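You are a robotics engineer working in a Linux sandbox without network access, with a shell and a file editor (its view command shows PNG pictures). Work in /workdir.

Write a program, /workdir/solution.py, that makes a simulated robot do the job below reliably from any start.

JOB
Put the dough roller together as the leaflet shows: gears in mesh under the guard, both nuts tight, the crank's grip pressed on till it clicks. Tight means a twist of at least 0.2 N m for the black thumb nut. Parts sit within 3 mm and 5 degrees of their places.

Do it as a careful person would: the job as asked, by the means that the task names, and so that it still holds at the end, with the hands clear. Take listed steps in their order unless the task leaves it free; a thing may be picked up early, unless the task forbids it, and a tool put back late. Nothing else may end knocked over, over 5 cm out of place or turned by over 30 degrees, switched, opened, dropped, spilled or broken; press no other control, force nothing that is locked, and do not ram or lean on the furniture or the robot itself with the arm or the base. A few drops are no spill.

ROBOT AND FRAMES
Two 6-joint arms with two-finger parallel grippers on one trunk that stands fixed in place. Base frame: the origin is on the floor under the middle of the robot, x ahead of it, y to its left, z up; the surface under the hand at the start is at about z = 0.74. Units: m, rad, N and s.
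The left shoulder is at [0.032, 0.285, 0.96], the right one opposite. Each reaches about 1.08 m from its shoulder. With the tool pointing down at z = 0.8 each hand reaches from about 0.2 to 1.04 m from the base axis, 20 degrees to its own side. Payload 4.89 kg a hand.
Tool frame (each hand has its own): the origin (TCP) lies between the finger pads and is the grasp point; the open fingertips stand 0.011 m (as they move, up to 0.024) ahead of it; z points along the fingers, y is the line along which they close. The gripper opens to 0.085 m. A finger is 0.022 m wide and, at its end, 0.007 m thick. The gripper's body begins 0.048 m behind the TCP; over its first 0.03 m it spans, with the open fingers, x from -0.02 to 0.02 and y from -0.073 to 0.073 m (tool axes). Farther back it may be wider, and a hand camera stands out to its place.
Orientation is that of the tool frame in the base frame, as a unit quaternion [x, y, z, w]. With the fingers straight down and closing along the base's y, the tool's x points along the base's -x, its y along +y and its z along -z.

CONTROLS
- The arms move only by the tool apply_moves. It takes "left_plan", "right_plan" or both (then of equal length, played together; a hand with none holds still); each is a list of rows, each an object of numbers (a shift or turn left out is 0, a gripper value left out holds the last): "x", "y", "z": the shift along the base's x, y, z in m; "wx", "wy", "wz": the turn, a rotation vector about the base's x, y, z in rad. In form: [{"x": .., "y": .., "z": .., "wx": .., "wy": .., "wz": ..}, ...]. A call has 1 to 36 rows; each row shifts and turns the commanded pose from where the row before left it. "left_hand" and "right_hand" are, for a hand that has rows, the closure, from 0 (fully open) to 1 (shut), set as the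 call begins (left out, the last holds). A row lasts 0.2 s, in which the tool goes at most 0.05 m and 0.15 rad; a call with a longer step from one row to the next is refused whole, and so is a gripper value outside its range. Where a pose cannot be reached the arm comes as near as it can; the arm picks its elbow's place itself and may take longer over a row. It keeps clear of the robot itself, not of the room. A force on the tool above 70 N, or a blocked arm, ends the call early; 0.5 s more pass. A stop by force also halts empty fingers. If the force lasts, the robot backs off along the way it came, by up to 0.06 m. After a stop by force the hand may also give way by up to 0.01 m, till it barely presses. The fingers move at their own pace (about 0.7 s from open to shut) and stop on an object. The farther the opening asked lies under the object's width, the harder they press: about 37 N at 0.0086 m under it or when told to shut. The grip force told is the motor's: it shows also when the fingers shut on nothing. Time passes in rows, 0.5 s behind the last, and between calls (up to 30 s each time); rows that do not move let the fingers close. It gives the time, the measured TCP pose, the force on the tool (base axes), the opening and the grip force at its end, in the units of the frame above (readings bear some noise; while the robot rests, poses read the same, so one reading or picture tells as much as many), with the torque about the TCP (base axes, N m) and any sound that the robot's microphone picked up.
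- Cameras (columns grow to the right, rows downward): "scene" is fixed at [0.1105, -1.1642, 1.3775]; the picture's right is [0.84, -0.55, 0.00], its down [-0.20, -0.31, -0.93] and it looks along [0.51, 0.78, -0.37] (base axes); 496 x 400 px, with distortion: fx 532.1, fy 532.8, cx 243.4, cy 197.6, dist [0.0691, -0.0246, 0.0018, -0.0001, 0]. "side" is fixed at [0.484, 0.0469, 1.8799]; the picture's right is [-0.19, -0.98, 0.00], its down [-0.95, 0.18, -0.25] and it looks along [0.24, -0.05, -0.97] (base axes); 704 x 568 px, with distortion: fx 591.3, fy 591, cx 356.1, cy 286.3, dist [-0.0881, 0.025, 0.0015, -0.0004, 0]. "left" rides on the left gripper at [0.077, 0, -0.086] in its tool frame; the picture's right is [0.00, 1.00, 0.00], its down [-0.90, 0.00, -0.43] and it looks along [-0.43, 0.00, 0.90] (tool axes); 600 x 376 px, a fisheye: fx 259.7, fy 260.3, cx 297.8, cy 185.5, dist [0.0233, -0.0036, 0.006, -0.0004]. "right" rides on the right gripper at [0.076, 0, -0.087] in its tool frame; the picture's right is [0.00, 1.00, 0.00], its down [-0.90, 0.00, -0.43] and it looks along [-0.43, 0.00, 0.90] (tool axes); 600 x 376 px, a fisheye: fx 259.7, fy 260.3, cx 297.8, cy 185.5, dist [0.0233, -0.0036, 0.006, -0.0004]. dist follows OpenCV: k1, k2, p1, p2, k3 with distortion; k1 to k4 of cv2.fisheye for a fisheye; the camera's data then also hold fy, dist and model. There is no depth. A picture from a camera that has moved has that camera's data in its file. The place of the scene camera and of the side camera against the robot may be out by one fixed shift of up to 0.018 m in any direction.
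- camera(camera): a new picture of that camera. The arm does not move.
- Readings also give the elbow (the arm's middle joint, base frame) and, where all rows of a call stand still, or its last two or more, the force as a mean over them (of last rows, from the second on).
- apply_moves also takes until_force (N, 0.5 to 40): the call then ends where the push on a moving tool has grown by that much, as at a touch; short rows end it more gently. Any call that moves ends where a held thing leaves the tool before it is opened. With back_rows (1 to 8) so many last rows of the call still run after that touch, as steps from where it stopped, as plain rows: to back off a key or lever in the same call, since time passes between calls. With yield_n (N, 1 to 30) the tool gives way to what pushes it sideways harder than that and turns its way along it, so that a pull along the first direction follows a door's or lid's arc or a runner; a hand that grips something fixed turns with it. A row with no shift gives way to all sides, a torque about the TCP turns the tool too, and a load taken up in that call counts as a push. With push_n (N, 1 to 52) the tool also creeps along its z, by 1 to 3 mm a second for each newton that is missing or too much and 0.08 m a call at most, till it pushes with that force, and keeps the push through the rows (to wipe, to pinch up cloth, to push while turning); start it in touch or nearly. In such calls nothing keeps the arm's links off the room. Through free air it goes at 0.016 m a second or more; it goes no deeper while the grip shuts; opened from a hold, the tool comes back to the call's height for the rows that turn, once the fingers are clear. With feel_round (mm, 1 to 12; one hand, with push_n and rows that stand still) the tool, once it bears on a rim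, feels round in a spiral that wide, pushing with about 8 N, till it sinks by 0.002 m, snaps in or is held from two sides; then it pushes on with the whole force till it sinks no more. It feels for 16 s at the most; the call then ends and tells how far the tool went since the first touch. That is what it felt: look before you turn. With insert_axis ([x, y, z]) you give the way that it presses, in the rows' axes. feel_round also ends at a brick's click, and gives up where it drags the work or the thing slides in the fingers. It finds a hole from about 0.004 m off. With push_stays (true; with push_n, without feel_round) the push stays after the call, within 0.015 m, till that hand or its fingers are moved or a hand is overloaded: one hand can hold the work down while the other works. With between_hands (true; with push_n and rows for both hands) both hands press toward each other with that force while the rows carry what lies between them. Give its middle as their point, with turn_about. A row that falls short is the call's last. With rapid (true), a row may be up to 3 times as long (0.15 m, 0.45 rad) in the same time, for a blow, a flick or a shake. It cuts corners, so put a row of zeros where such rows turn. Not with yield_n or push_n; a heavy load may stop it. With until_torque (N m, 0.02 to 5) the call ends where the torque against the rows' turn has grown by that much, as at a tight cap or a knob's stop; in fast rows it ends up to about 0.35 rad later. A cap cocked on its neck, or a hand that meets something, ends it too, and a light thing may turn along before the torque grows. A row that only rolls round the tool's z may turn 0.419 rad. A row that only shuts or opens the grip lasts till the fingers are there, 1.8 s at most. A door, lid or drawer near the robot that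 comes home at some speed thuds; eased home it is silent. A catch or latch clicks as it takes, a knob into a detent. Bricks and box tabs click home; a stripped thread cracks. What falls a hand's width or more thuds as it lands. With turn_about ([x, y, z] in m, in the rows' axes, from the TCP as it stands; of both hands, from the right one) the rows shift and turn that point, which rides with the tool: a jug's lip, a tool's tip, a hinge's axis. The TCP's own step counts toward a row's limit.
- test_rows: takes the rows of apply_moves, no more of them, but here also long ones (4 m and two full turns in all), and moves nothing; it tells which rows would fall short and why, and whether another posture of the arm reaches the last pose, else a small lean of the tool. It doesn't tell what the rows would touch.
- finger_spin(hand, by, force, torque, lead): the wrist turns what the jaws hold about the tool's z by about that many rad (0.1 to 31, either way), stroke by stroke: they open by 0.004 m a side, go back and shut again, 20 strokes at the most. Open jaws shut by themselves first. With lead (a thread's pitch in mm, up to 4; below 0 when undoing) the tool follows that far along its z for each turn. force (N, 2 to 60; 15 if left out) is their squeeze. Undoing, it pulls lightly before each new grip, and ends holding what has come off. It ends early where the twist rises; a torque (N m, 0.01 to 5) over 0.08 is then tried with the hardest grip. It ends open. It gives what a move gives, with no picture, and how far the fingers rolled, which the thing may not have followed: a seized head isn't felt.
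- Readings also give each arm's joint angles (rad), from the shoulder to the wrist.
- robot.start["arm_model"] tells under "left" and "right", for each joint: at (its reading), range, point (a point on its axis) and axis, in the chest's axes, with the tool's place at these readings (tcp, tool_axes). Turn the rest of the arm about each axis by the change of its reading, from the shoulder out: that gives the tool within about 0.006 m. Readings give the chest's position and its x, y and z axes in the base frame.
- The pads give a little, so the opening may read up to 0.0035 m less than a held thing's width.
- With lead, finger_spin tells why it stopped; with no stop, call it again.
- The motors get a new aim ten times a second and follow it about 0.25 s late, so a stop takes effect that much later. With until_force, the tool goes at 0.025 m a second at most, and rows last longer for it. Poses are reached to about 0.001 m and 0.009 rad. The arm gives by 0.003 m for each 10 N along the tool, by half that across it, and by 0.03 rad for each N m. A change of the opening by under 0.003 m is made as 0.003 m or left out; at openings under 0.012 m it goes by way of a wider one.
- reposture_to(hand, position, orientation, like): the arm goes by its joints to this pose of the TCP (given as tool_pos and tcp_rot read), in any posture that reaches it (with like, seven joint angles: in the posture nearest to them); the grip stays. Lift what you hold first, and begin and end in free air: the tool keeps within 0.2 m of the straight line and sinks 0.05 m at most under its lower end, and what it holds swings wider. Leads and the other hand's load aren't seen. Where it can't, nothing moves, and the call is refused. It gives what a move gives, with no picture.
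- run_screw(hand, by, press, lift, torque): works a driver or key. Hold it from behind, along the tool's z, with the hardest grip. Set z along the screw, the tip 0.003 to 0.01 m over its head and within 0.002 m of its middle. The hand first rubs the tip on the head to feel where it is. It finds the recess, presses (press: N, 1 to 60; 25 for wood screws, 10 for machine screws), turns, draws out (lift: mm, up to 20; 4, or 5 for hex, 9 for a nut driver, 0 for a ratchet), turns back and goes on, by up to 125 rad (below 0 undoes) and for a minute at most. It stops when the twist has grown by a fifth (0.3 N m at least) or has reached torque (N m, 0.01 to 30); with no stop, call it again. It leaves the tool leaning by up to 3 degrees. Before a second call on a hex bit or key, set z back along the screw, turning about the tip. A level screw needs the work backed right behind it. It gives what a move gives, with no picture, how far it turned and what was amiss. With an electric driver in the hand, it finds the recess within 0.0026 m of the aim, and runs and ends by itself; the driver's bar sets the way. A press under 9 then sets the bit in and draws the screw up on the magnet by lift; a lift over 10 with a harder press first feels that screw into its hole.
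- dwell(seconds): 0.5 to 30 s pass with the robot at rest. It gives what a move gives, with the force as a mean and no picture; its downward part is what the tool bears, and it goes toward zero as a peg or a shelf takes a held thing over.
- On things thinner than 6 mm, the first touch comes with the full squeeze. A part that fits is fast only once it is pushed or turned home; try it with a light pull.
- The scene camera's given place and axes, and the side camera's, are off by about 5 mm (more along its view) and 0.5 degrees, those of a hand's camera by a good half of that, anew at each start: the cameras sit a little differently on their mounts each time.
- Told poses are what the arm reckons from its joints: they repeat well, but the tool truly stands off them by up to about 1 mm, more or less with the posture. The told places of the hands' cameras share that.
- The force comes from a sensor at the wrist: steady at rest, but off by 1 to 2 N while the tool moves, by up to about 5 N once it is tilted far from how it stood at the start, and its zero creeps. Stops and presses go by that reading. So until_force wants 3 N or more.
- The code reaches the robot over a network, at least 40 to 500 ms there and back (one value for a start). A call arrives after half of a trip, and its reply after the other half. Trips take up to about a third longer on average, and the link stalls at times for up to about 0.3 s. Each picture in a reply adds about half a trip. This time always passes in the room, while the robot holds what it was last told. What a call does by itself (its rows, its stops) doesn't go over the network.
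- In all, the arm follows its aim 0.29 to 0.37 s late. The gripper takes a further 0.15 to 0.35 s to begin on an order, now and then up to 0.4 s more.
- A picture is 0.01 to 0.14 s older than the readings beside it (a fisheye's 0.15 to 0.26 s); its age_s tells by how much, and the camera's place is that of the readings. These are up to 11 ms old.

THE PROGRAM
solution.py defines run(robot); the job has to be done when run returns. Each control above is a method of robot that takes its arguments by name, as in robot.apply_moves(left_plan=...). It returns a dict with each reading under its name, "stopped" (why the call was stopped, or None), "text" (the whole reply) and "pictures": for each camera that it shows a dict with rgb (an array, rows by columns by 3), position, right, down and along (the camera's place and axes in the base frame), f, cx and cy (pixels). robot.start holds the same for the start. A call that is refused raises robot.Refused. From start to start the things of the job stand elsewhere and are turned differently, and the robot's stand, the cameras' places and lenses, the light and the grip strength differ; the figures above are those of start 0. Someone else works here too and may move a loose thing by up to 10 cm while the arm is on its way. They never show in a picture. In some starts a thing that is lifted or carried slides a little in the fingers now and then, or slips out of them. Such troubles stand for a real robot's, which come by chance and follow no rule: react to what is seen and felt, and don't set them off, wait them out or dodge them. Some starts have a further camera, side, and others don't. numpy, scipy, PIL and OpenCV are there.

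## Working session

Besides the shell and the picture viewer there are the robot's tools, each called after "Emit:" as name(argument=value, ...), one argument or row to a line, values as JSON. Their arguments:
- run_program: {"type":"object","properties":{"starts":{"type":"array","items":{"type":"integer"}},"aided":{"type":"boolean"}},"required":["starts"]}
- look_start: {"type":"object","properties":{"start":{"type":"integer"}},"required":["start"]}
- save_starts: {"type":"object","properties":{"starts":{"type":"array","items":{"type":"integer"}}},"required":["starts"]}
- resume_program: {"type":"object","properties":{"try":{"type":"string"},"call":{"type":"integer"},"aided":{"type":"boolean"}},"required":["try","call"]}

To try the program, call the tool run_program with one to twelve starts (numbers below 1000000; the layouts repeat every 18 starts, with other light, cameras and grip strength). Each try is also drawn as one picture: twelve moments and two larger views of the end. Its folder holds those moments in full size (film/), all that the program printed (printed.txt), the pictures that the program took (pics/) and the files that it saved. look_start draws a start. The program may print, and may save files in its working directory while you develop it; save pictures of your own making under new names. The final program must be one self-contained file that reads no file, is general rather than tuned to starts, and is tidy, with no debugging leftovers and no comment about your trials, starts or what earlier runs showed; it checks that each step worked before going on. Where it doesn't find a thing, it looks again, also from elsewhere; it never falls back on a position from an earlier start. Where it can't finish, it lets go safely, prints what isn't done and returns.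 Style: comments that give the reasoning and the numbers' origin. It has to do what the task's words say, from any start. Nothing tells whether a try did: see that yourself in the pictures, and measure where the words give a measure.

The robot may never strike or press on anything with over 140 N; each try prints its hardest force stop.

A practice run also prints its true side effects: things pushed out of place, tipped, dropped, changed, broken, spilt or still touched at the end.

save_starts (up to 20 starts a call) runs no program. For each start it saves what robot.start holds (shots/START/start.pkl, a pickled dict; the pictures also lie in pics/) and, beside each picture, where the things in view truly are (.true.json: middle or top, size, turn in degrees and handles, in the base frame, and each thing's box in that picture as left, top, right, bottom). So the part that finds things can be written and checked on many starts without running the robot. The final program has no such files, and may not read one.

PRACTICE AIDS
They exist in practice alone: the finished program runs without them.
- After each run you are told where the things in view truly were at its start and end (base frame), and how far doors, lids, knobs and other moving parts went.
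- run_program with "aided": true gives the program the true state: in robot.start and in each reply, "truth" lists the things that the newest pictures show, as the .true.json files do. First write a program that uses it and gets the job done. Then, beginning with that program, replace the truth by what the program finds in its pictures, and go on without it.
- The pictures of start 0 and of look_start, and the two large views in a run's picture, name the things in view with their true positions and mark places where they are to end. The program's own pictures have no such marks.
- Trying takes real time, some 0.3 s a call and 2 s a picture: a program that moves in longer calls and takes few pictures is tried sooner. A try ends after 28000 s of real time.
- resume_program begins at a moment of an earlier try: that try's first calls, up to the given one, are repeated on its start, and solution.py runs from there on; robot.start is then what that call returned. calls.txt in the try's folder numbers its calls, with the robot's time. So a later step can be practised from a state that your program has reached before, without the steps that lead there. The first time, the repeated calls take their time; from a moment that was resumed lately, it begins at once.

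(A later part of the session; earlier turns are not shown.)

```bash
cd /workdir && cat src/k_mover.py src/l_plan.py src/m_eyes.py
```

```text
# ---------------------------------------------------------------------------------------------
# Getting about
# ---------------------------------------------------------------------------------------------

# An idle arm waits folded at its own side, out of the other one's way.
PARKED = joints_for("right", shift(0.3, -0.62, 1.2) @ DOWN)


def raised(q, angle):
    """The posture with the shoulder drawn back and the tool's direction kept."""
    return q - angle * np.array([0, 1, 0, 1, 0, 0])


def joint_line(hand, a, b, step, swing):
    """Postures after a up to b, so close that the tool goes at most step (m) and swing (rad)."""
    count = 4
    while True:
        postures = np.linspace(a, b, count + 1)
        tools = tool_at(hand, postures)
        steps = np.linalg.norm(np.diff(tools[:, :3, 3], axis=0), axis=1)
        cosines = (np.einsum("nij,nij->n", tools[1:, :3, :3], tools[:-1, :3, :3]) - 1) / 2
        excess = max(steps.max() / step, np.arccos(min(1, cosines.min())) / swing)
        if excess <= 1:
            return postures[1:]
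        count = int(count * excess) + 1


@functools.lru_cache
def viewpoints(distance, elevations):
    """Tool poses whose camera sees the origin 12 degrees above the picture's middle, past the fingers."""
    return np.array([turn(EZ, azimuth) @ turn(EY, 90 + elevation) @ shift(z=-distance) @ turn(EZ, roll)
                     @ turn(EX, -12) @ inverse(CAMERA_ON_TOOL) for elevation in elevations
                     for azimuth in range(0, 360, 30) for roll in range(0, 360, 30)])


class Mover:
    """Takes the arms from pose to pose without touching anything."""

    # Long ways are gone this high over the table: above the guard, the tallest loose part,
    # in case somebody has put it elsewhere.
    TRAVEL_HEIGHT = 0.16
    MARGIN = 0.012

    def __init__(self, arms, world):
        self.arms, self.world = arms, world
        # For each hand, None or the thing that it holds and that thing's pose in the tool frame.
        self.loads = {hand: None for hand in HANDS}

    def obstacles(self, hand, *without, other_at=None):
        """What this hand has to spare; the other arm counts where it is, or at the joints given."""
        held = [load[0] for load in self.loads.values() if load]
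        other = OTHER[hand]
        other_arm = stout_spheres(other, self.arms.joints(other) if other_at is None else other_at)
        return Obstacles(World.FLOOR, self.world.items(*held, *without) + self.world.unseen, other_arm)

    def _spheres(self, hand):
        spheres = hand_spheres(self.arms.opening(hand))
        if self.loads[hand]:
            thing, in_hand = self.loads[hand]
            spheres = np.r_[spheres, placed(in_hand, thing.kind.spheres)]
        return spheres

    def route(self, hand, goal):
        """Postures to pass through on the way to the joints goal, with the goal as the last."""
        start, spheres, obstacles = self.arms.joints(hand), self._spheres(hand), self.obstacles(hand)
        ceiling = World.FLOOR + self.TRAVEL_HEIGHT

        def room(postures):
            return min(obstacles.clearance(placed(tool_at(hand, postures), spheres)),
                       obstacles.arm_clearance(hand, postures))

        def lowest(postures):
            return placed(tool_at(hand, postures), spheres)[..., 2].min() - 0.004

        def clear(a, b):
            # Near an end that is itself close to something, it is enough not to come closer.
            margin = min([self.MARGIN] + [0.8 * room(end) for end in (a, b) if end is start or end is goal])
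            postures = joint_line(hand, a, b, 0.015, 0.1)
            return all(room(part) > margin for part in np.array_split(postures, len(postures) // 8 + 1))

        def aloft(q, extra, straight):
            """A posture above the ceiling: straight up if that is asked and in reach, else swung up."""
            above = joints_for(hand, moved(tool_at(hand, q), EZ * (max(0, ceiling - lowest(q)) + 0.4 * extra)))
            if straight and np.isfinite(strain(above)):
                return above
            angle = next((angle for angle in np.arange(0, 0.9, 0.03) if lowest(raised(q, angle)) > ceiling), 0.9)
            return raised(q, angle + extra)

        distance, angle = gap_between(tool_at(hand, start), tool_at(hand, goal))
        if (distance < 0.06 and angle < 30 or lowest(np.linspace(start, goal, 12)) > ceiling) and clear(start, goal):
            return [goal]
        random = np.random.default_rng(0)
        for attempt in range(200):
            # First simply higher and higher, then with ever wider detours.
            spread = max(0, attempt - 11) / 200 * np.array([0.6, 0.6, 0.9, 0.9, 0.9, 1.5])
            vias = [aloft(end, 0.08 * (attempt % 6), attempt % 12 < 6) + spread * random.normal(size=6)
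                    for end in (start, goal)]
            if np.isfinite(strain(np.array(vias))).all() and lowest(np.linspace(*vias, 12)) > ceiling - 0.01:
                if clear(start, vias[0]) and clear(vias[1], goal) and clear(*vias):
                    return [*vias, goal]
        raise Setback("there is no free way for the arm")

    def go(self, hand, goal, alone=True):
        """Brings the tool to goal; the other arm makes room first, unless it is wanted where it is."""
        if alone:
            self.park(OTHER[hand])
        joints = joints_for(hand, goal)
        if not np.isfinite(strain(joints)):
            raise Setback("a pose is out of reach")
        # Rows stay under the robot's limits of 0.05 m and 0.15 rad; loads are carried more slowly.
        step = 0.035 if self.loads[hand] else 0.047
        path, last = [], self.arms.joints(hand)
        for posture in self.route(hand, joints):
            if np.abs(posture - last).max() > 1e-3:
                path += list(tool_at(hand, joint_line(hand, last, posture, step, 0.135)))
                path.append(path[-1])
            last = posture
        stopped = self.arms.follow({hand: path + [goal]}, rest=1)
        if stopped:
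            raise Setback(stopped)

    def park(self, hand):
        if np.abs(self.arms.joints(hand) - PARKED).max() > 0.05:
            self.go(hand, tool_at(hand, PARKED), alone=False)

    def look_at(self, target, distance, elevations, hands=HANDS, unlike=(), through=(), alone=True):
        """An empty hand's picture of a point from that far, if possible from other sides than the views in unlike.
        The things in through may stand in the line of sight."""
        tools = moved(viewpoints(distance, elevations), target)
        cameras = tools @ CAMERA_ON_TOOL
        costs, postures = [], []
        for hand in hands:
            postures.append(joints_for(hand, tools))
            cost = strain(postures[-1]) + 0.15 * np.nan_to_num(np.abs(postures[-1] - self.arms.joints(hand))).sum(1)
            cost += 5 * np.linalg.norm(apply(MIRROR[hand], ARM_BASE) - target)
            for view in unlike:
                same_side = unit(cameras[:, :3, 3] - target) @ unit(view.camera[:3, 3] - target)
                same_roll = cameras[:, :3, 0] @ view.camera[:3, 0]
                cost += 3 * np.exp(4 * (same_side - 1)) + 1.5 * np.exp(1.5 * (same_roll - 1))
            costs.append(cost + 1.5 * (1 + tools[:, 2, 2]))
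        blockers = [(shape, inverse(T)) for shape, T in self.world.items(*through)]
        obstacles = [self.obstacles(hand, other_at=PARKED if alone else None) for hand in hands]
        for k, n in zip(*np.unravel_index(np.argsort(costs, axis=None), np.shape(costs))):
            if not np.isfinite(costs[k][n]):
                break
            hand, spheres = hands[k], placed(tools[n], hand_spheres(FULL_OPENING))
            if (spheres[:, 2].min() > World.FLOOR + self.TRAVEL_HEIGHT
                    and min(obstacles[k].clearance(spheres), obstacles[k].arm_clearance(hand, postures[k][n])) > 0.03
                    and not any(shape.hides(apply(back, cameras[n, :3, 3]), apply(back, [target]), 0.005)[0]
                                for shape, back in blockers)):
                self.go(hand, tools[n], alone)
                self.arms.open_to(hand, FULL_OPENING)
                return self.arms.look(hand)
        if distance > 0.5:
            raise Setback("no camera can be brought to look there")
        return self.look_at(target, distance + 0.06, elevations, hands, unlike, through, alone)


# ---------------------------------------------------------------------------------------------
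# Choosing hands and grasps
# ---------------------------------------------------------------------------------------------

class Stop:
    """A pose at which a part is taken or let go, and what each grasp of each hand costs there.

    Costs start as lower bounds from reach and lean. The slow test for room is made on demand."""

    # The open hand comes and goes along its fingers, over this length.
    RUN_IN = 0.045
    # The gap on either side between the open fingers and the part: the widest that fits is used.
    PLAYS = 0.009, 0.004

    def __init__(self, kind, T, items, way=(0.045 * EZ,), liking=None, partners=None):
        """way holds the shifts from T that the part comes through, the farthest first. liking gives
        further costs of tool poses. partners holds the hands that may serve, each with the other
        arm's joints meanwhile; if left out, either may, and the other arm is parked."""
        self.kind, self.pose, self.items, self.way = kind, T, items, np.reshape(way, (-1, 3))
        self.partners = dict.fromkeys(HANDS, PARKED) if partners is None else partners
        tools = (T @ kind.turns)[:, None] @ kind.grasps
        # The wrist would meet the table at more than 65 degrees from the vertical.
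        upright = -tools[..., 2, 2]
        costs = np.where(upright > 0.42, kind.grasp_costs + 3 * (1 - upright), np.inf)
        for width in np.unique(kind.widths):
            spheres = hand_spheres(width)
            lowest = (tools[..., 2, :3] @ spheres[:, :3].T - spheres[:, 3]).min(-1) + tools[..., 2, 3]
            costs[(kind.widths == width) & (lowest < World.FLOOR + MM)] = np.inf
        costs = costs + (liking(tools) if liking else 0)
        self.costs = np.array([costs + (strain(joints_for(hand, tools)) if hand in self.partners else np.inf)
                               for hand in HANDS], np.float32)
        self.best, self.plays = self.costs.min(1), {}

    def obstacles(self):
        return {hand: Obstacles(World.FLOOR, self.items, stout_spheres(OTHER[hand], joints))
                for hand, joints in self.partners.items()}

    def choice(self, h, j):
        """The cheapest variant of grasp j for hand h: the part's pose under its symmetry, and the play."""
        m = self.costs[h, :, j].argmin()
        return self.pose @ self.kind.turns[m], self.plays[h, m, j]

    def joints(self, h, j):
        return joints_for(HANDS[h], self.choice(h, j)[0] @ self.kind.grasps[j])

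    def settled(self, h, j):
        """Whether the cost of this grasp is exact; if it is not, one more variant is tested."""
        m = self.costs[h, :, j].argmin()
        if (h, m, j) in self.plays:
            return True
        tool = self.pose @ self.kind.turns[m] @ self.kind.grasps[j]
        cost, self.plays[h, m, j] = self._crowding(HANDS[h], tool, self.kind.widths[j])
        self.costs[h, m, j] += cost
        self.best[h, j] = self.costs[h, :, j].min()
        return False

    def _crowding(self, hand, tool, width):
        obstacles = self.obstacles[hand]
        corners = np.r_[self.way, np.zeros((1, 3))]
        shifts = np.concatenate([np.linspace(a, b, 3, endpoint=False) for a, b in zip(corners, corners[1:])]
                                + [corners[-1:]])
        carried = np.array([moved(tool, by) for by in shifts])
        backed = np.array([tool @ shift(z=-back) for back in np.linspace(0, self.RUN_IN, 4)])
        gap = obstacles.clearance(placed(carried, hand_spheres(width)))
        if gap > MM and obstacles.arm_clearance(hand, joints_for(hand, np.r_[carried[::3], backed[-1:]])) > 0.012:
            for play in self.PLAYS:
                open_gap = obstacles.clearance(placed(backed, hand_spheres(width + 2 * play)))
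                if open_gap > (3 * MM if play > self.PLAYS[-1] else MM):
                    return 2 * (1 - ramp(min(gap, open_gap), 0, 7 * MM)) ** 2 + 0.3 * (play < self.PLAYS[0]), play
        return np.inf, 0.0

    def cheapest(self):
        """The cost, hand and grasp of the best way to hold the part here."""
        while True:
            h, j = np.unravel_index(self.best.argmin(), self.best.shape)
            if not np.isfinite(self.best[h, j]) or self.settled(h, j):
                return self.best[h, j], h, j


# Setting a part down and taking it anew is worth this much awkwardness.
REGRASP_COST = 6.0


def plan_carries(start, goals, waysides=(), most=3):
    """The cheapest chain of carries from start to one of the goals, by way of the wayside stops.
    Returns its cost and a list of (from, to, hand, grasp), which is empty if there is no chain."""
    stops = [*goals, *waysides]
    table = np.array([stop.best for stop in stops]).reshape(len(stops), -1)
    while True:
        # rests[k] holds, for each stop, the cost from there on with at most k more carries.
        rests = [np.where(np.arange(len(stops)) < len(goals), 0, np.inf)]
        for _ in range(most - 1 if waysides else 0):
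            onward = (table + (table + rests[-1][:, None]).min(0)).min(1) + REGRASP_COST
            rests.append(np.minimum(rests[0], onward))
        chain, here, total = [], start, None
        for rest in rests[::-1]:
            costs = here.best.ravel() + table + rest[:, None]
            k, grasp = np.unravel_index(costs.argmin(), costs.shape)
            total = costs[k, grasp] if total is None else total
            if not np.isfinite(total):
                return total, []
            chain.append((here, stops[k], *np.unravel_index(grasp, here.best.shape)))
            here = stops[k]
            if k < len(goals):
                break
        if all(stop.settled(h, j) for *ends, h, j in chain for stop in ends):
            return total, chain
        for _, stop, _, _ in chain:
            table[stops.index(stop)] = stop.best.ravel()


# ---------------------------------------------------------------------------------------------
# Looking
# ---------------------------------------------------------------------------------------------

class Eyes:
    """Finds the things, and measures them from close by."""

    # Each hand's looks over its own half of the table: x, |y|, and the tool's lean and roll.
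    SURVEY = ((0.42, 0.42, 0, 0), (0.62, 0.46, 0, -70), (0.78, 0.38, 15, -130),
              (0.78, 0.1, 15, 140), (0.62, 0.12, 0, 60), (0.42, 0.1, 0, 0))
    # At this height the fingers pass well over the leaflet.
    SURVEY_HEIGHT = 1.12
    # Shares of a kind's clarity: above SURE it is the real thing, below DOUBTFUL it is not,
    # and from close by LIKELY is enough.
    SURE, LIKELY, DOUBTFUL = 0.75, 0.6, 0.4

    def __init__(self, arms, world, mover):
        self.arms, self.world, self.mover, self.kinds = arms, world, mover, world.kinds

    def _survey(self, attempt):
        views = []
        for hand, (x, y, lean, roll) in itertools.product(HANDS, self.SURVEY):
            tool = shift(x, -y, self.SURVEY_HEIGHT) @ turn(EY, -lean) @ turn(EZ, -roll - 70 * attempt) @ DOWN
            with contextlib.suppress(Setback):
                self.mover.go(hand, MIRROR[hand] @ tool @ MIRROR[hand])
                views.append(self.arms.look(hand))
        return views

    def _beside_frame(self, attempt):
        """Steep views of the table on both sides of the frame, each time from somewhat elsewhere."""
        views = []
        for side, (x, y) in itertools.product((1, -1), ((-0.12, 0.18), (-0.1, 0.42), (0.14, 0.42), (0.14, 0.18))):
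            target = self.world.frame.pose[:3, 3] + (x, side * (y + 0.08 * (attempt % 2)), 0)
            with contextlib.suppress(Setback):
                views.append(self.mover.look_at(target, 0.38, (70 - 10 * attempt, 85), unlike=views[-1:],
                                                through=self.world.things))
        return views

    def views_of(self, thing, count, distance, elevations, hands=HANDS, unlike=()):
        """Views of a thing by one hand, each from another side."""
        views = []
        through = [thing] + self.world.fitted * (thing is self.world.frame)
        for _ in range(count):
            views.append(self.mover.look_at(thing.middle, distance, elevations, hands, [*unlike, *views], through))
            hands = (views[0].name,)
        return views

    def get_bearings(self):
        """Finds frame and leaflet, and calibrates the cameras on the frame. Returns the views."""
        world, unseen = self.world, self.world.unseen
        for attempt in range(3):
            world.things, world.unseen = [], unseen
            self.arms.mounts.update({hand: np.eye(4) for hand in HANDS})
            views = self._survey(attempt)
            for kind in (self.kinds.frame, self.kinds.leaflet):
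                found = world.search(kind, Overhead(views, world.FLOOR, *world.AREA), [kind.first_rest], 4)
                world.things += [thing for thing in found[:1] if thing.quality > self.DOUBTFUL * kind.clarity]
            # A leaflet that three surveys do not show is not in the arms' way.
            if world.all(self.kinds.frame) and (world.all(self.kinds.leaflet) or attempt == 2):
                frame, world.unseen = world.frame, []
                close = [view for hand in HANDS[::-1] for view in self.views_of(frame, 6, 0.33, (40, 60, 80), (hand,))]
                frame.pose = calibrate(frame.kind.shape, frame.pose, close, world.items(frame), self.arms.mounts)
                qualities = [judge(frame.kind, frame.pose, [view], world.items(frame))[0] for view in close]
                if np.percentile(qualities, 20) > self.LIKELY * frame.kind.clarity:
                    return views + close
        raise Setback("the frame is nowhere to be seen")

    def take_stock(self, views):
        """Finds all loose parts, and the boards that some of them lie on."""
        world, kinds = self.world, self.kinds
        for attempt in range(4):
            views = views[-24:] + (self._survey(attempt) if attempt == 2 else []) + self._beside_frame(attempt)
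            overhead = Overhead(views, world.FLOOR, *world.AREA)
            for kind, count in kinds.stock:
                # Only the tall guard topples by itself; for the others that is a late resort.
                rests = [kind.first_rest] + (kind.rests if kind is kinds.guard or attempt > 1 else [])
                for thing in world.search(kind, overhead, rests, count + 3) if len(world.all(kind)) < count else ():
                    if len(world.all(kind)) < count and thing.quality > self.DOUBTFUL * kind.clarity:
                        world.things.append(thing)
                        if thing.quality < self.SURE * kind.clarity and not self._confirm(thing, rests):
                            world.things.remove(thing)
            missing = [kind.name for kind, count in kinds.stock if len(world.all(kind)) < count]
            if not missing:
                self._tell_rollers(views)
                self._find_boards(overhead)
                world.mark_bounds()
                return
        raise Setback("not found: " + ", ".join(missing))

    def _tell_rollers(self, views):
        """The drive roller is the one that shows more of a hexagon beyond its shaft."""
        def lead(thing):
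            others = self.world.items(thing)
            best = best_views(thing.kind, thing.pose, views, others, 8)
            return np.subtract(*(judge(kind, thing.pose, best, others)[1] for kind in (self.kinds.drive, self.kinds.top)))
        max(self.world.all(self.kinds.top), key=lead).kind = self.kinds.drive

    def _find_boards(self, overhead):
        """The boards are mostly hidden, so the parts on them hint at where they are."""
        world, kinds = self.world, self.kinds
        drive, top, plate = (levelled(world.all(kind)[0].pose) for kind in (kinds.drive, kinds.top, kinds.plate))
        hints = {kinds.rack: [T @ shift(y=y) for T in (drive, top) for y in (-0.036, 0.036)],
                 kinds.board: [plate @ S @ shift(0.045) for S in kinds.plate.turns]}
        for kind, poses in hints.items():
            poses = [pose(T[:3, :3], (*T[:2, 3], world.FLOOR)) for T in poses]
            world.things += world.search(kind, overhead, [kind.first_rest], 2, hints=poses)[:1]

    def _close_views(self, thing):
        return self.views_of(thing, 2, 0.25 + 0.6 * thing.kind.shape.radius, (50, 70))

    def _confirm(self, thing, rests):
        try:
            return self.measure(thing, self._close_views(thing), 8, rests)
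        except Setback:
            return False

    def measure(self, thing, views, off, rests=()):
        """Fits a thing that lies on the table, within off (mm); tells whether the views bear it out."""
        kind = thing.kind
        others = self.world.items(thing)
        T, quality = refine(kind, thing.pose, views, others, off, rests, 4 if thing.fallen else 0.15)
        if quality > self.LIKELY * kind.clarity:
            self.world.move(thing, T)
        return quality > self.LIKELY * kind.clarity

    def _gone(self, thing, views):
        """Whether a thing is missing from its place, as far as the views show that place well."""
        kind, others = thing.kind, self.world.items(thing)
        points = apply(thing.pose, some(kind.patches[0][1], 20))
        views = [view for view in views if view.worth > 0.7 and view.pixels_per_metre(thing.middle) > 600
                 and view.free(points, others).mean() > 0.7]
        return bool(views) and refine(kind, thing.pose, views, others, 3)[1] < self.DOUBTFUL * kind.clarity

    def inspect(self, thing):
        """Measures a thing from close by, and finds whatever has been moved in its neighbourhood."""
        views = self._close_views(thing)
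        if not self.measure(thing, views, 8, [thing.kind.first_rest, *thing.kind.rests]):
            views = self.find_again(thing)
        if thing.kind in (self.kinds.drive, self.kinds.top):
            rolls = np.arange(0, 360 / len(thing.kind.turns), 7.5)
            thing.pose = fit_roll(thing.kind, thing.pose, views, self.world.items(thing), rolls)
        for other in [self.world.frame, *self.world.loose]:
            if other is not thing and self._gone(other, views):
                with contextlib.suppress(Setback):
                    self.find_again(other)

    def find_again(self, thing):
        """Looks for a thing round its last place, then everywhere. Returns close views of it."""
        world, kind, last = self.world, thing.kind, thing.pose
        without = [thing] + world.fitted * (thing is world.frame)
        rests, views = [kind.first_rest, *kind.rests], []
        for attempt in range(4):
            if attempt < 2:
                area = thing.middle[:2] - 0.3, thing.middle[:2] + 0.3
                with contextlib.suppress(Setback):
                    views += self.views_of(thing, 3, 0.36, (60, 75, 88), unlike=views)
            else:
                area, views = world.AREA, self._survey(attempt) + self._beside_frame(attempt - 2)
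            overhead = Overhead(views, world.FLOOR, *area)
            for found in world.search(kind, overhead, rests, 6, without, askew=4 if thing.fallen else 0.15)[:2]:
                if found.quality > self.DOUBTFUL * kind.clarity:
                    world.move(thing, found.pose)
                    with contextlib.suppress(Setback):
                        close = self._close_views(thing)
                        if self.measure(thing, close, 8, rests):
                            return close
                    world.move(thing, last)
        raise Setback(f"the {kind.name} is nowhere to be seen")

    def locate_frame(self, view):
        """Corrects the frame's pose to what this camera sees from this posture."""
        frame = self.world.frame
        others = self.world.items(frame)
        T = fit(frame.kind.shape, frame.pose, [view], others, (1.5, 1.5, 0.1, 0.02, 0.02, 0.3), (3, 2, 1, 0.7))
        if judge(frame.kind, T, [view], others)[0] < self.DOUBTFUL * frame.kind.clarity:
            raise Setback("the frame is not where it was")
        self.world.move(frame, T)

    def locate_held(self, hand, view):
        """Corrects the pose of the held part in the hand: it may have slid or swung between the pads."""
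        thing, in_hand = self.mover.loads[hand]
        kind, others = thing.kind, self.world.items(thing)
        pads = apply(inverse(in_hand), EZ * (finger_lead(view.opening) - 0.01))

        def fitted(start, give, reaches):
            T = fit(kind.shape, start, [view], others, give, reaches, view.tool[:3, :3], pads)
            return (*judge(kind, T, [view], others), T)

        quality, _, T = fitted(view.tool @ in_hand, (2, 0.5, 0.7, 1, 2, 1), (3, 2, 1, 0.7))
        if quality < self.DOUBTFUL * kind.clarity:
            raise Setback(f"the {kind.name} does not sit in the hand as it should")
        thing.pose = T
        self.mover.loads[hand] = thing, inverse(view.tool) @ T

    def locate_fitted(self, thing, views, give):
        """Corrects the pose of a fitted part, as far as give allows in the frame's axes; returns the quality."""
        others = self.world.items(thing)
        T = fit(thing.kind.shape, thing.pose, views, others, give, (3, 2, 1, 0.7), self.world.frame.pose[:3, :3])
        self.world.move(thing, T)
        return judge(thing.kind, T, views, others)[0]
```

```bash
cd /workdir && cat src/n_hands.py src/o_places.py src/p_site.py
```

```text
# ---------------------------------------------------------------------------------------------
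# Taking parts and setting them down
# ---------------------------------------------------------------------------------------------

class Handler:
    """Takes parts, sets them down on free spots, and turns them over there where that is needed."""

    # The lightest touch that the wrist's sensor tells from its own error in motion.
    TOUCH = 5.0

    def __init__(self, arms, world, mover, eyes):
        self.arms, self.world, self.mover, self.eyes = arms, world, mover, eyes
        # For each hand, the number of the grasp that it last took.
        self.grasps = {}

    def guarded(self, hand, goal, step=0.005, force=TOUCH + 2):
        """A straight move that expects to meet nothing."""
        stopped = self.arms.slide(hand, goal, step, until_force=force)
        if stopped:
            raise Setback(stopped)

    def free_stops(self, thing, rests, keep_out=()):
        """Stops for a thing on the few best free spots of the table, turned every way."""
        world, kind = self.world, thing.kind
        items = world.items(thing)
        x, y = np.meshgrid(*(np.arange(low, high, 0.02) for low, high in zip(*world.AREA)))
        spots = np.c_[x.ravel(), y.ravel(), np.full(x.size, world.FLOOR)]
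        spots = spots[world.inland(spots) > 0.6 * kind.shape.radius]
        room = np.min([shape.distance(apply(inverse(T), spots + height * EZ))
                       for shape, T in [*items, *keep_out] for height in (0.004, 0.025)], 0)
        room -= np.linalg.norm(np.ptp(apply(rests[0], kind.shape.corners), axis=0)[:2]) / 2
        # Good spots leave room for a leaning hand, and lie where both arms reach with ease.
        tools = moved(np.tile(DOWN, (len(spots), 1, 1)), spots + 0.05 * EZ)
        reach = sum(np.minimum(strain(joints_for(hand, tools)), 1.5) for hand in HANDS)
        costs = np.where(room > 0.012, reach - 40 * np.minimum(room, 0.09)
                         + 3 * np.linalg.norm(spots[:, :2] - (0.55, 0), axis=1), np.inf)
        stops = []
        for _ in range(4):
            spot = spots[costs.argmin()]
            if np.isfinite(costs.min()):
                for rest in rests:
                    poses = []
                    for T in (shift(*spot) @ S @ rest for S in spun(EZ, 12)):
                        poses += [] if any(kind.alike(T, other) for other in poses) else [T]
                    stops += [Stop(kind, T, items) for T in poses]
            costs[np.linalg.norm(spots - spot, axis=1) < 0.12] = np.inf
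        return stops

    def plan(self, thing, start, goals):
        """The first carry of the best chain from start to one of the goals, or None."""
        cost, chain = plan_carries(start, goals)
        if cost > 1.5 * REGRASP_COST:
            cost, chain = plan_carries(start, goals, self.free_stops(thing, thing.kind.rests))
        return chain[0] if chain else None

    def grab(self, hand, thing, grasp, width, play, alone=True):
        """Closes the hand on a thing, after a last look at it from just before."""
        arms, back = self.arms, shift(z=-Stop.RUN_IN)
        if alone:
            self.mover.park(OTHER[hand])
        arms.open_to(hand, min(width + 2 * play, FULL_OPENING))
        self.mover.go(hand, thing.pose @ grasp @ back, alone)
        view = arms.look(hand)
        if thing is self.world.frame or thing.seat is not None:
            self.eyes.locate_frame(view)
        elif not self.eyes.measure(thing, [view], 3):
            raise Setback(f"the {thing.kind.name} is not where it was")
        tool = thing.pose @ grasp
        try:
            self.guarded(hand, tool @ back)
            self.guarded(hand, tool)
            arms.open_to(hand, 0)
            # The pads give, so the opening may read up to 3.5 mm under the width.
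            if not -4.5 * MM < arms.opening(hand) - width < 2 * MM:
                raise Setback(f"the hand has not got the {thing.kind.name}")
        except Setback:
            self.withdraw(hand, width + 2 * play)
            raise

    def withdraw(self, hand, opening):
        """Opens the hand and draws it back along its fingers."""
        self.mover.loads[hand] = None
        self.arms.open_to(hand, min(opening, FULL_OPENING))
        self.arms.slide(hand, self.arms.aim[hand] @ shift(z=-Stop.RUN_IN), 0.012)

    def take(self, thing, start, h, j):
        hand, kind = HANDS[h], thing.kind
        thing.pose, play = start.choice(h, j)
        self.grab(hand, thing, kind.grasps[j], kind.widths[j], play)
        self.mover.loads[hand], self.grasps[hand] = (thing, inverse(kind.grasps[j])), j
        thing.fallen, tool = False, self.arms.aim[hand]
        for by in start.way[::-1]:
            # The heaviest part weighs 5 N, and that counts as a push.
            self.guarded(hand, moved(tool, by), force=20)

    def release(self, hand, play):
        thing, in_hand = self.mover.loads[hand]
        thing.pose = self.arms.tool(hand) @ in_hand
        self.withdraw(hand, thing.kind.widths[self.grasps[hand]] + 2 * play)

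    def set_down(self, hand, stop):
        thing, in_hand = self.mover.loads[hand]
        T, play = stop.choice(HANDS.index(hand), self.grasps[hand])
        self.mover.go(hand, moved(T, stop.way[0]) @ inverse(in_hand))
        with contextlib.suppress(Setback):
            self.eyes.locate_held(hand, self.arms.look(hand))
        tool = T @ inverse(self.mover.loads[hand][1])
        self.guarded(hand, moved(tool, stop.way[0]))
        self.arms.slide(hand, moved(tool, -0.004 * EZ), 0.0025, until_force=self.TOUCH)
        if not self.holds(hand):
            raise Setback(f"the {thing.kind.name} has slipped")
        self.release(hand, play)
        thing.pose = T

    def set_aside(self, thing, keep_out):
        """Puts a part that is in the way on a free spot."""
        self.eyes.inspect(thing)
        start = Stop(thing.kind, thing.pose, self.world.items(thing))
        _, chain = plan_carries(start, self.free_stops(thing, thing.kind.rests, keep_out) or [start])
        if not chain or chain[0][1] is start:
            raise Setback(f"the {thing.kind.name} cannot be put out of the way")
        _, stop, h, j = chain[0]
        self.take(thing, start, h, j)
        self.set_down(HANDS[h], stop)
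        self.eyes.inspect(thing)

    def holds(self, hand):
        thing, _ = self.mover.loads[hand]
        slipped = "left the tool" in str(self.arms.reading["stopped"])
        return not slipped and self.arms.opening(hand) > thing.kind.widths[self.grasps[hand]] - 4.5 * MM

    def empty_hands(self):
        """After a setback: notes what has fallen, and sets down what is still held."""
        for hand in HANDS:
            if self.mover.loads[hand] and self.holds(hand):
                thing, h, j = self.mover.loads[hand][0], HANDS.index(hand), self.grasps[hand]
                stops = self.free_stops(thing, thing.kind.rests)
                for stop in sorted(stops, key=lambda stop: stop.best[h, j]):
                    while np.isfinite(stop.best[h, j]) and not stop.settled(h, j):
                        pass
                    if np.isfinite(stop.best[h, j]):
                        with contextlib.suppress(Setback):
                            self.set_down(hand, stop)
                        break
            if self.mover.loads[hand] and not self.holds(hand):
                thing, in_hand = self.mover.loads[hand]
                x, y, _ = apply(self.arms.tool(hand) @ in_hand, thing.kind.shape.middle)
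                thing.pose, thing.fallen = shift(x, y, World.FLOOR) @ thing.kind.rests[0], True
                self.mover.loads[hand] = None
            if self.mover.loads[hand]:
                raise Setback(f"the {self.mover.loads[hand][0].kind.name} cannot be set down")


# ---------------------------------------------------------------------------------------------
# The leaflet's steps
# ---------------------------------------------------------------------------------------------

def at(x, y, z):
    return shift(x * MM, y * MM, z * MM)


class Place:
    """Where a part goes and how it gets there, in the frame's axes."""

    def __init__(self, name, kind, seat, way, watch=(0, 0, 0)):
        """way holds the shifts (mm) from the seat at which the part is lined up by sight; the last is
        some 4 mm short of its first touch. watch is the side from which the camera sees the fit best."""
        self.name, self.kind, self.seat, self.watch = name, kind, seat, np.array(watch)
        self.way = np.array(way) * MM
        self.thing = None

    def liking(self, frame, tools):
        return 0.5 * (1 - tools[..., :3, 0] @ frame[:3, :3] @ self.watch)

    def stop(self, frame, items, partners=None):
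        return Stop(self.kind, frame @ self.seat, items, self.way @ frame[:3, :3].T,
                    functools.partial(self.liking, frame), partners)


class NutPlace(Place):
    def liking(self, frame, tools):
        """The wrist spins a nut about the tool's own axis, so that has to be the stud's."""
        return np.where(tools[..., 2, 2] < -0.999, 0.0, np.inf)


class GripPlace(Place):
    """Pressing the grip on can take more force than the assembly's friction on the table bears,
    so one hand presses while the other holds the top plate."""

    def __init__(self, name, kind, seat, way, plate):
        super().__init__(name, kind, seat, way)
        self.plate = plate

    def steadying(self, frame, items, hand, joints):
        """The stop for the other hand's hold, while this one presses from these joints."""
        items = [item for item in items if item[0] is not self.plate.kind.shape]
        return Stop(self.plate.kind, frame @ self.plate.seat, items, (), partners={OTHER[hand]: joints})

    def stop(self, frame, items, partners=None):
        partners = {}
        for hand in HANDS:
            alone = super().stop(frame, items, {hand: PARKED})
            cost, h, j = alone.cheapest()
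            if np.isfinite(cost):
                hold = self.steadying(frame, items, hand, alone.joints(h, j))
                cost, h, j = hold.cheapest()
                if np.isfinite(cost):
                    partners[hand] = hold.joints(h, j)
        return super().stop(frame, items, partners)


# The crank hangs straight down with its socket toward the frame; the grip's bore faces the crank.
CRANK_ON_DRIVE = at(HUB_FACE, 0, 0) @ pose(axes_from(-EX, -EY))
GRIP_ON_CRANK = at(CRANK_THROW, 0, CRANK_THICKNESS)
# Half of the 30 degrees from tooth to tooth: a gap of the top gear faces a tooth of the lower one.
HALF_PITCH = 15


def leaflet_places(kinds):
    """The leaflet's steps 2 to 11 in their order. The ways follow from the measured sizes."""
    def above(*heights):
        return [(0, 0, height) for height in heights]

    ends = ((1, "gears' end"), (-1, "crank's end"))
    drive, crank = at(0, 0, DRIVE_AXIS), at(0, 0, DRIVE_AXIS) @ CRANK_ON_DRIVE
    plate = Place("top plate", kinds.plate, at(0, 0, POST_TOP), above(50, 24.5))
    return [
        Place("drive roller", kinds.drive, drive, above(115, 17), watch=EX),
        *(Place(f"bronze block at the {end}", kinds.bronze, at(s * POST_X, 0, LEDGE), above(95, 66)) for s, end in ends),
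        Place("top roller", kinds.top, at(0, 0, TOP_AXIS) @ turn(EX, HALF_PITCH), above(80, 28), watch=EX),
        *(Place(f"keeper at the {end}", kinds.keeper, at(s * POST_X, 0, 139.5), above(60, 30.5)) for s, end in ends),
        # The guard comes in sideways over its socket, round the gears.
        Place("guard", kinds.guard, at(107.5, 0, BASE_TOP), [(40, 0, 26), (0, 0, 19)], watch=EX),
        plate,
        *(NutPlace(f"thumb nut at the {end}", kinds.nut, at(s * POST_X, -s * STUD_Y, PLATE_TOP), above(42, 16.5))
          for s, end in ends),
        *(Place("dough table", kinds.table, at(0, s * 60, BASE_TOP), [(0, s * 25, 40), (0, 0, 19)], watch=s * EY)
          for s in (1, -1)),
        Place("crank", kinds.crank, crank, [(-50, 0, 0), (-24, 0, 0)]),
        GripPlace("crank's grip", kinds.grip, crank @ GRIP_ON_CRANK, [(-55, 0, 0), (-35, 0, 0)], plate),
    ]


# ---------------------------------------------------------------------------------------------
# A good site for the frame
# ---------------------------------------------------------------------------------------------

class Siting:
    """The nuts need an upright tool and the crank a leaning one from beyond the frame's end. Where
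    the arms cannot do that as the frame stands, they first lift it to a site where they can."""

    # Costs, in the units of a grasp's awkwardness: of moving the frame, and of clearing a part away.
    MOVE_COST, CLEARING_COST = 6.0, 4.0
    # The frame is lifted as little as will do: off the table, over the boards, or over the small parts.
    LIFTS = 0.01, 0.04, 0.062
    # Tool poses (x and z in mm, lean in degrees) that stand for the work on nuts, guard, crank and grip.
    KEY_POSES = (-82, 200, 0), (107, 190, 0), (-115, 105, 45), (-150, 45, 25)

    def __init__(self, handler, places):
        self.handler, self.places = handler, places
        self.arms, self.world, self.mover, self.eyes = handler.arms, handler.world, handler.mover, handler.eyes

    def _gaps(self, sites, thing, above=0.0):
        """For each site, the level gap from the frame's base to those parts of a thing that are so high."""
        points = apply(thing.pose, some(np.r_[thing.kind.shape.edges[:, :3], thing.kind.shape.corners], 200))
        points = points[points[:, 2] > World.FLOOR + above, :2].astype(np.float32)
        middle, half = self.world.frame.kind.shape.boxes[0]
        centres, axes = (sites[:, :2, :3] @ middle + sites[:, :2, 3]).astype(np.float32), sites[:, :2, :2]
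        beyond = np.abs((points - centres[:, None]) @ axes.astype(np.float32)) - half[:2].astype(np.float32)
        return np.linalg.norm(np.maximum(beyond, 0), axis=-1).min(1, initial=1.0)

    def _candidates(self):
        """Sites that lie on the table and off all fixtures, with the likeliest first."""
        world, frame = self.world, self.world.frame
        steps = np.arange(-0.3, 0.301, 0.02)
        x, y, yaw = (a.ravel() for a in np.meshgrid(steps, steps, np.arange(-110, 111, 10)))
        sites = np.tile(frame.pose, (len(x), 1, 1))
        sites[:, :3, :3] = Rotation.from_rotvec(np.radians(yaw)[:, None] * EZ).as_matrix() @ frame.pose[:3, :3]
        sites[:, :2, 3] += np.c_[x, y]
        costs = 4 * np.hypot(x, y) + np.abs(yaw) / 60
        corners = frame.kind.shape.solids[0].corners
        keep = world.inland(placed(sites, np.c_[corners[:16], np.zeros(16)])).min(1) > 0
        for thing in world.things:
            if thing is not frame:
                sites, costs = sites[keep], costs[keep]
                gaps = self._gaps(sites, thing)
                movable = thing in world.loose and thing.kind not in (world.kinds.drive, world.kinds.top, world.kinds.plate)
                keep = movable | (gaps > 0.015)
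                costs += self.CLEARING_COST * (gaps < 0.02)
        sites, costs = sites[keep], costs[keep]
        for x, z, lean in self.KEY_POSES:
            tools = sites[:, None] @ (at(x, 0, z) @ turn(EY, 180 - lean) @ np.array(spun(EZ, 2)))
            better, worse = np.sort([strain(joints_for(hand, tools)).min(1) for hand in HANDS], 0)
            costs += 3 * better + np.minimum(worse, 1.5)
        order = np.argsort(costs)
        return sites[order[np.isfinite(costs[order])]]

    def _work_cost(self, site, starts):
        """The cost of all steps with the frame at a site; infinite if one of them cannot be done."""
        items = self.world.items(self.world.frame, *self.world.loose) + [(self.world.frame.kind.shape, site)]
        seated = [(place.kind.shape, site @ place.seat) for place in self.places]
        total = 0.0
        # The last steps are the likeliest to be out of reach.
        for k, place in list(enumerate(self.places))[::-1]:
            stop = place.stop(site, items + seated[:k])
            cost = stop.cheapest()[0]
            if not np.isfinite(cost):
                return np.inf
            direct = np.mean([min(plan_carries(start, [stop])[0], cost + REGRASP_COST)
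                              for start in starts if start.kind is place.kind])
            total += (cost + direct) / 2
        return total

    def _path(self, site, lift):
        here = self.world.frame.pose
        return [here, moved(here, lift * EZ), *line_between(moved(here, lift * EZ), moved(site, lift * EZ), 0.012, 0.06)]

    def _holds(self, path):
        """The best grasps of the two free prongs with which both arms can follow the path, or None."""
        frame = self.world.frame
        kind, poses = frame.kind, some(np.array(path), 8)
        tools = poses[:, None] @ kind.grasps
        joints = {hand: joints_for(hand, tools) for hand in HANDS}
        left, right = (strain(joints[hand]).max(0) + 3 * (1 + tools[0, :, 2, 2]) for hand in HANDS)
        costs = np.where(np.outer(kind.grasps[:, 0, 3], kind.grasps[:, 0, 3]) < 0, left[:, None] + right, np.inf)
        obstacles = Obstacles(World.FLOOR, self.world.items(frame))
        for pair in zip(*np.unravel_index(np.argsort(costs, axis=None), costs.shape)):
            if not np.isfinite(costs[pair]):
                break
            arms = [stout_spheres(hand, joints[hand][:, j]) for hand, j in zip(HANDS, pair)]
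            if sphere_gap(*arms) > Obstacles.ARM_GAP and min(map(obstacles.clearance, arms)) > 0.015:
                return pair
        return None

    def _route(self, site):
        """The cheapest way to a site: its cost, its poses, and the parts to be cleared away first."""
        world, routes = self.world, []
        for lift in self.LIFTS:
            path = np.array(self._path(site, lift))
            hit = [thing for thing in world.things if thing is not world.frame and (
                self._gaps(path[2:], thing, lift - 0.008).min() < min(0.012, self._gaps(path[:1], thing)[0] - MM)
                or self._gaps(site[None], thing)[0] < (0.02 if thing in world.loose else 0.01))]
            if all(thing in world.loose for thing in hit):
                routes.append((self.CLEARING_COST * len(hit) + 40 * lift + 0.05 * len(path), list(path), hit))
        return min(routes, key=lambda route: route[0], default=(np.inf, None, None))

    def choose(self):
        """The best site, or None if the frame is best left where it is."""
        starts = [Stop(thing.kind, thing.pose, self.world.items(thing)) for thing in self.world.loose]
        best, lowest = None, self._work_cost(self.world.frame.pose, starts)
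        tried, weighed = [], 0
        for site in self._candidates():
            if weighed == 8 or len(tried) == 150:
                break
            if not any(distance < 0.035 and angle < 15 for distance, angle in (gap_between(site, T) for T in tried)):
                tried.append(site)
                cost, path, _ = self._route(site)
                if np.isfinite(cost) and self._holds(path):
                    cost += self.MOVE_COST + self._work_cost(site, starts)
                    weighed += np.isfinite(cost)
                    if cost < lowest:
                        best, lowest = site, cost
        if not np.isfinite(lowest):
            raise Setback("there is no site for the frame at which all steps are in reach")
        return best

    def arrange(self):
        site, frame = self.choose(), self.world.frame
        if site is None:
            return
        self.eyes.inspect(frame)
        for _ in range(len(self.world.loose)):
            cost, path, hit = self._route(site)
            if not np.isfinite(cost):
                break
            if not hit:
                return self._carry(path, site)
            self.handler.set_aside(hit[0], [(frame.kind.shape, levelled(pose(T[:3, :3], (*T[:2, 3], World.FLOOR))))
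                                            for T in path[1::3] + [site]])
        raise Setback("the way for the frame is not free")

    def _carry(self, path, site):
        """Lifts the frame by its two free prongs, one in each hand, and sets it down at the site."""
        arms, frame, pair = self.arms, self.world.frame, self._holds(path)
        if not pair:
            raise Setback("the hands cannot carry the frame")
        width, play, holding = frame.kind.widths[0], Stop.PLAYS[0], []
        try:
            for hand, j in zip(HANDS, pair):
                self.handler.grab(hand, frame, frame.kind.grasps[j], width, play, alone=not holding)
                holding.append(hand)
            grasps = {hand: inverse(path[0]) @ arms.aim[hand] for hand in HANDS}
            # The arms give under the weight by some millimetres, so the first of the lift is slow.
            poses = line_between(path[0], path[1], 0.005) + path[2:]
            arms.follow({hand: [T @ grasps[hand] for T in poses] for hand in HANDS})
            # Whether or not it got there, it is lowered until the table bears it.
            height = max((arms.aim[hand] @ inverse(grasps[hand]))[2, 3] for hand in HANDS) - World.FLOOR
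            arms.follow({hand: [moved(arms.aim[hand], -down * EZ) for down in np.linspace(0, height, 16)[1:]]
                         for hand in HANDS}, until_force=25)
            reached = levelled(arms.aim["left"] @ inverse(grasps["left"]))
            self.world.move(frame, pose(reached[:3, :3], (*reached[:2, 3], World.FLOOR)))
        finally:
            for hand in holding:
                arms.open_to(hand, width + 2 * play)
            for hand in holding:
                self.handler.withdraw(hand, width + 2 * play)
        for hand in HANDS[::-1]:
            self.mover.park(hand)
        self.eyes.inspect(frame)
        distance, angle = gap_between(frame.pose, site)
        if distance > 0.012 or angle > 6:
            raise Setback("the frame did not get to its site")
```

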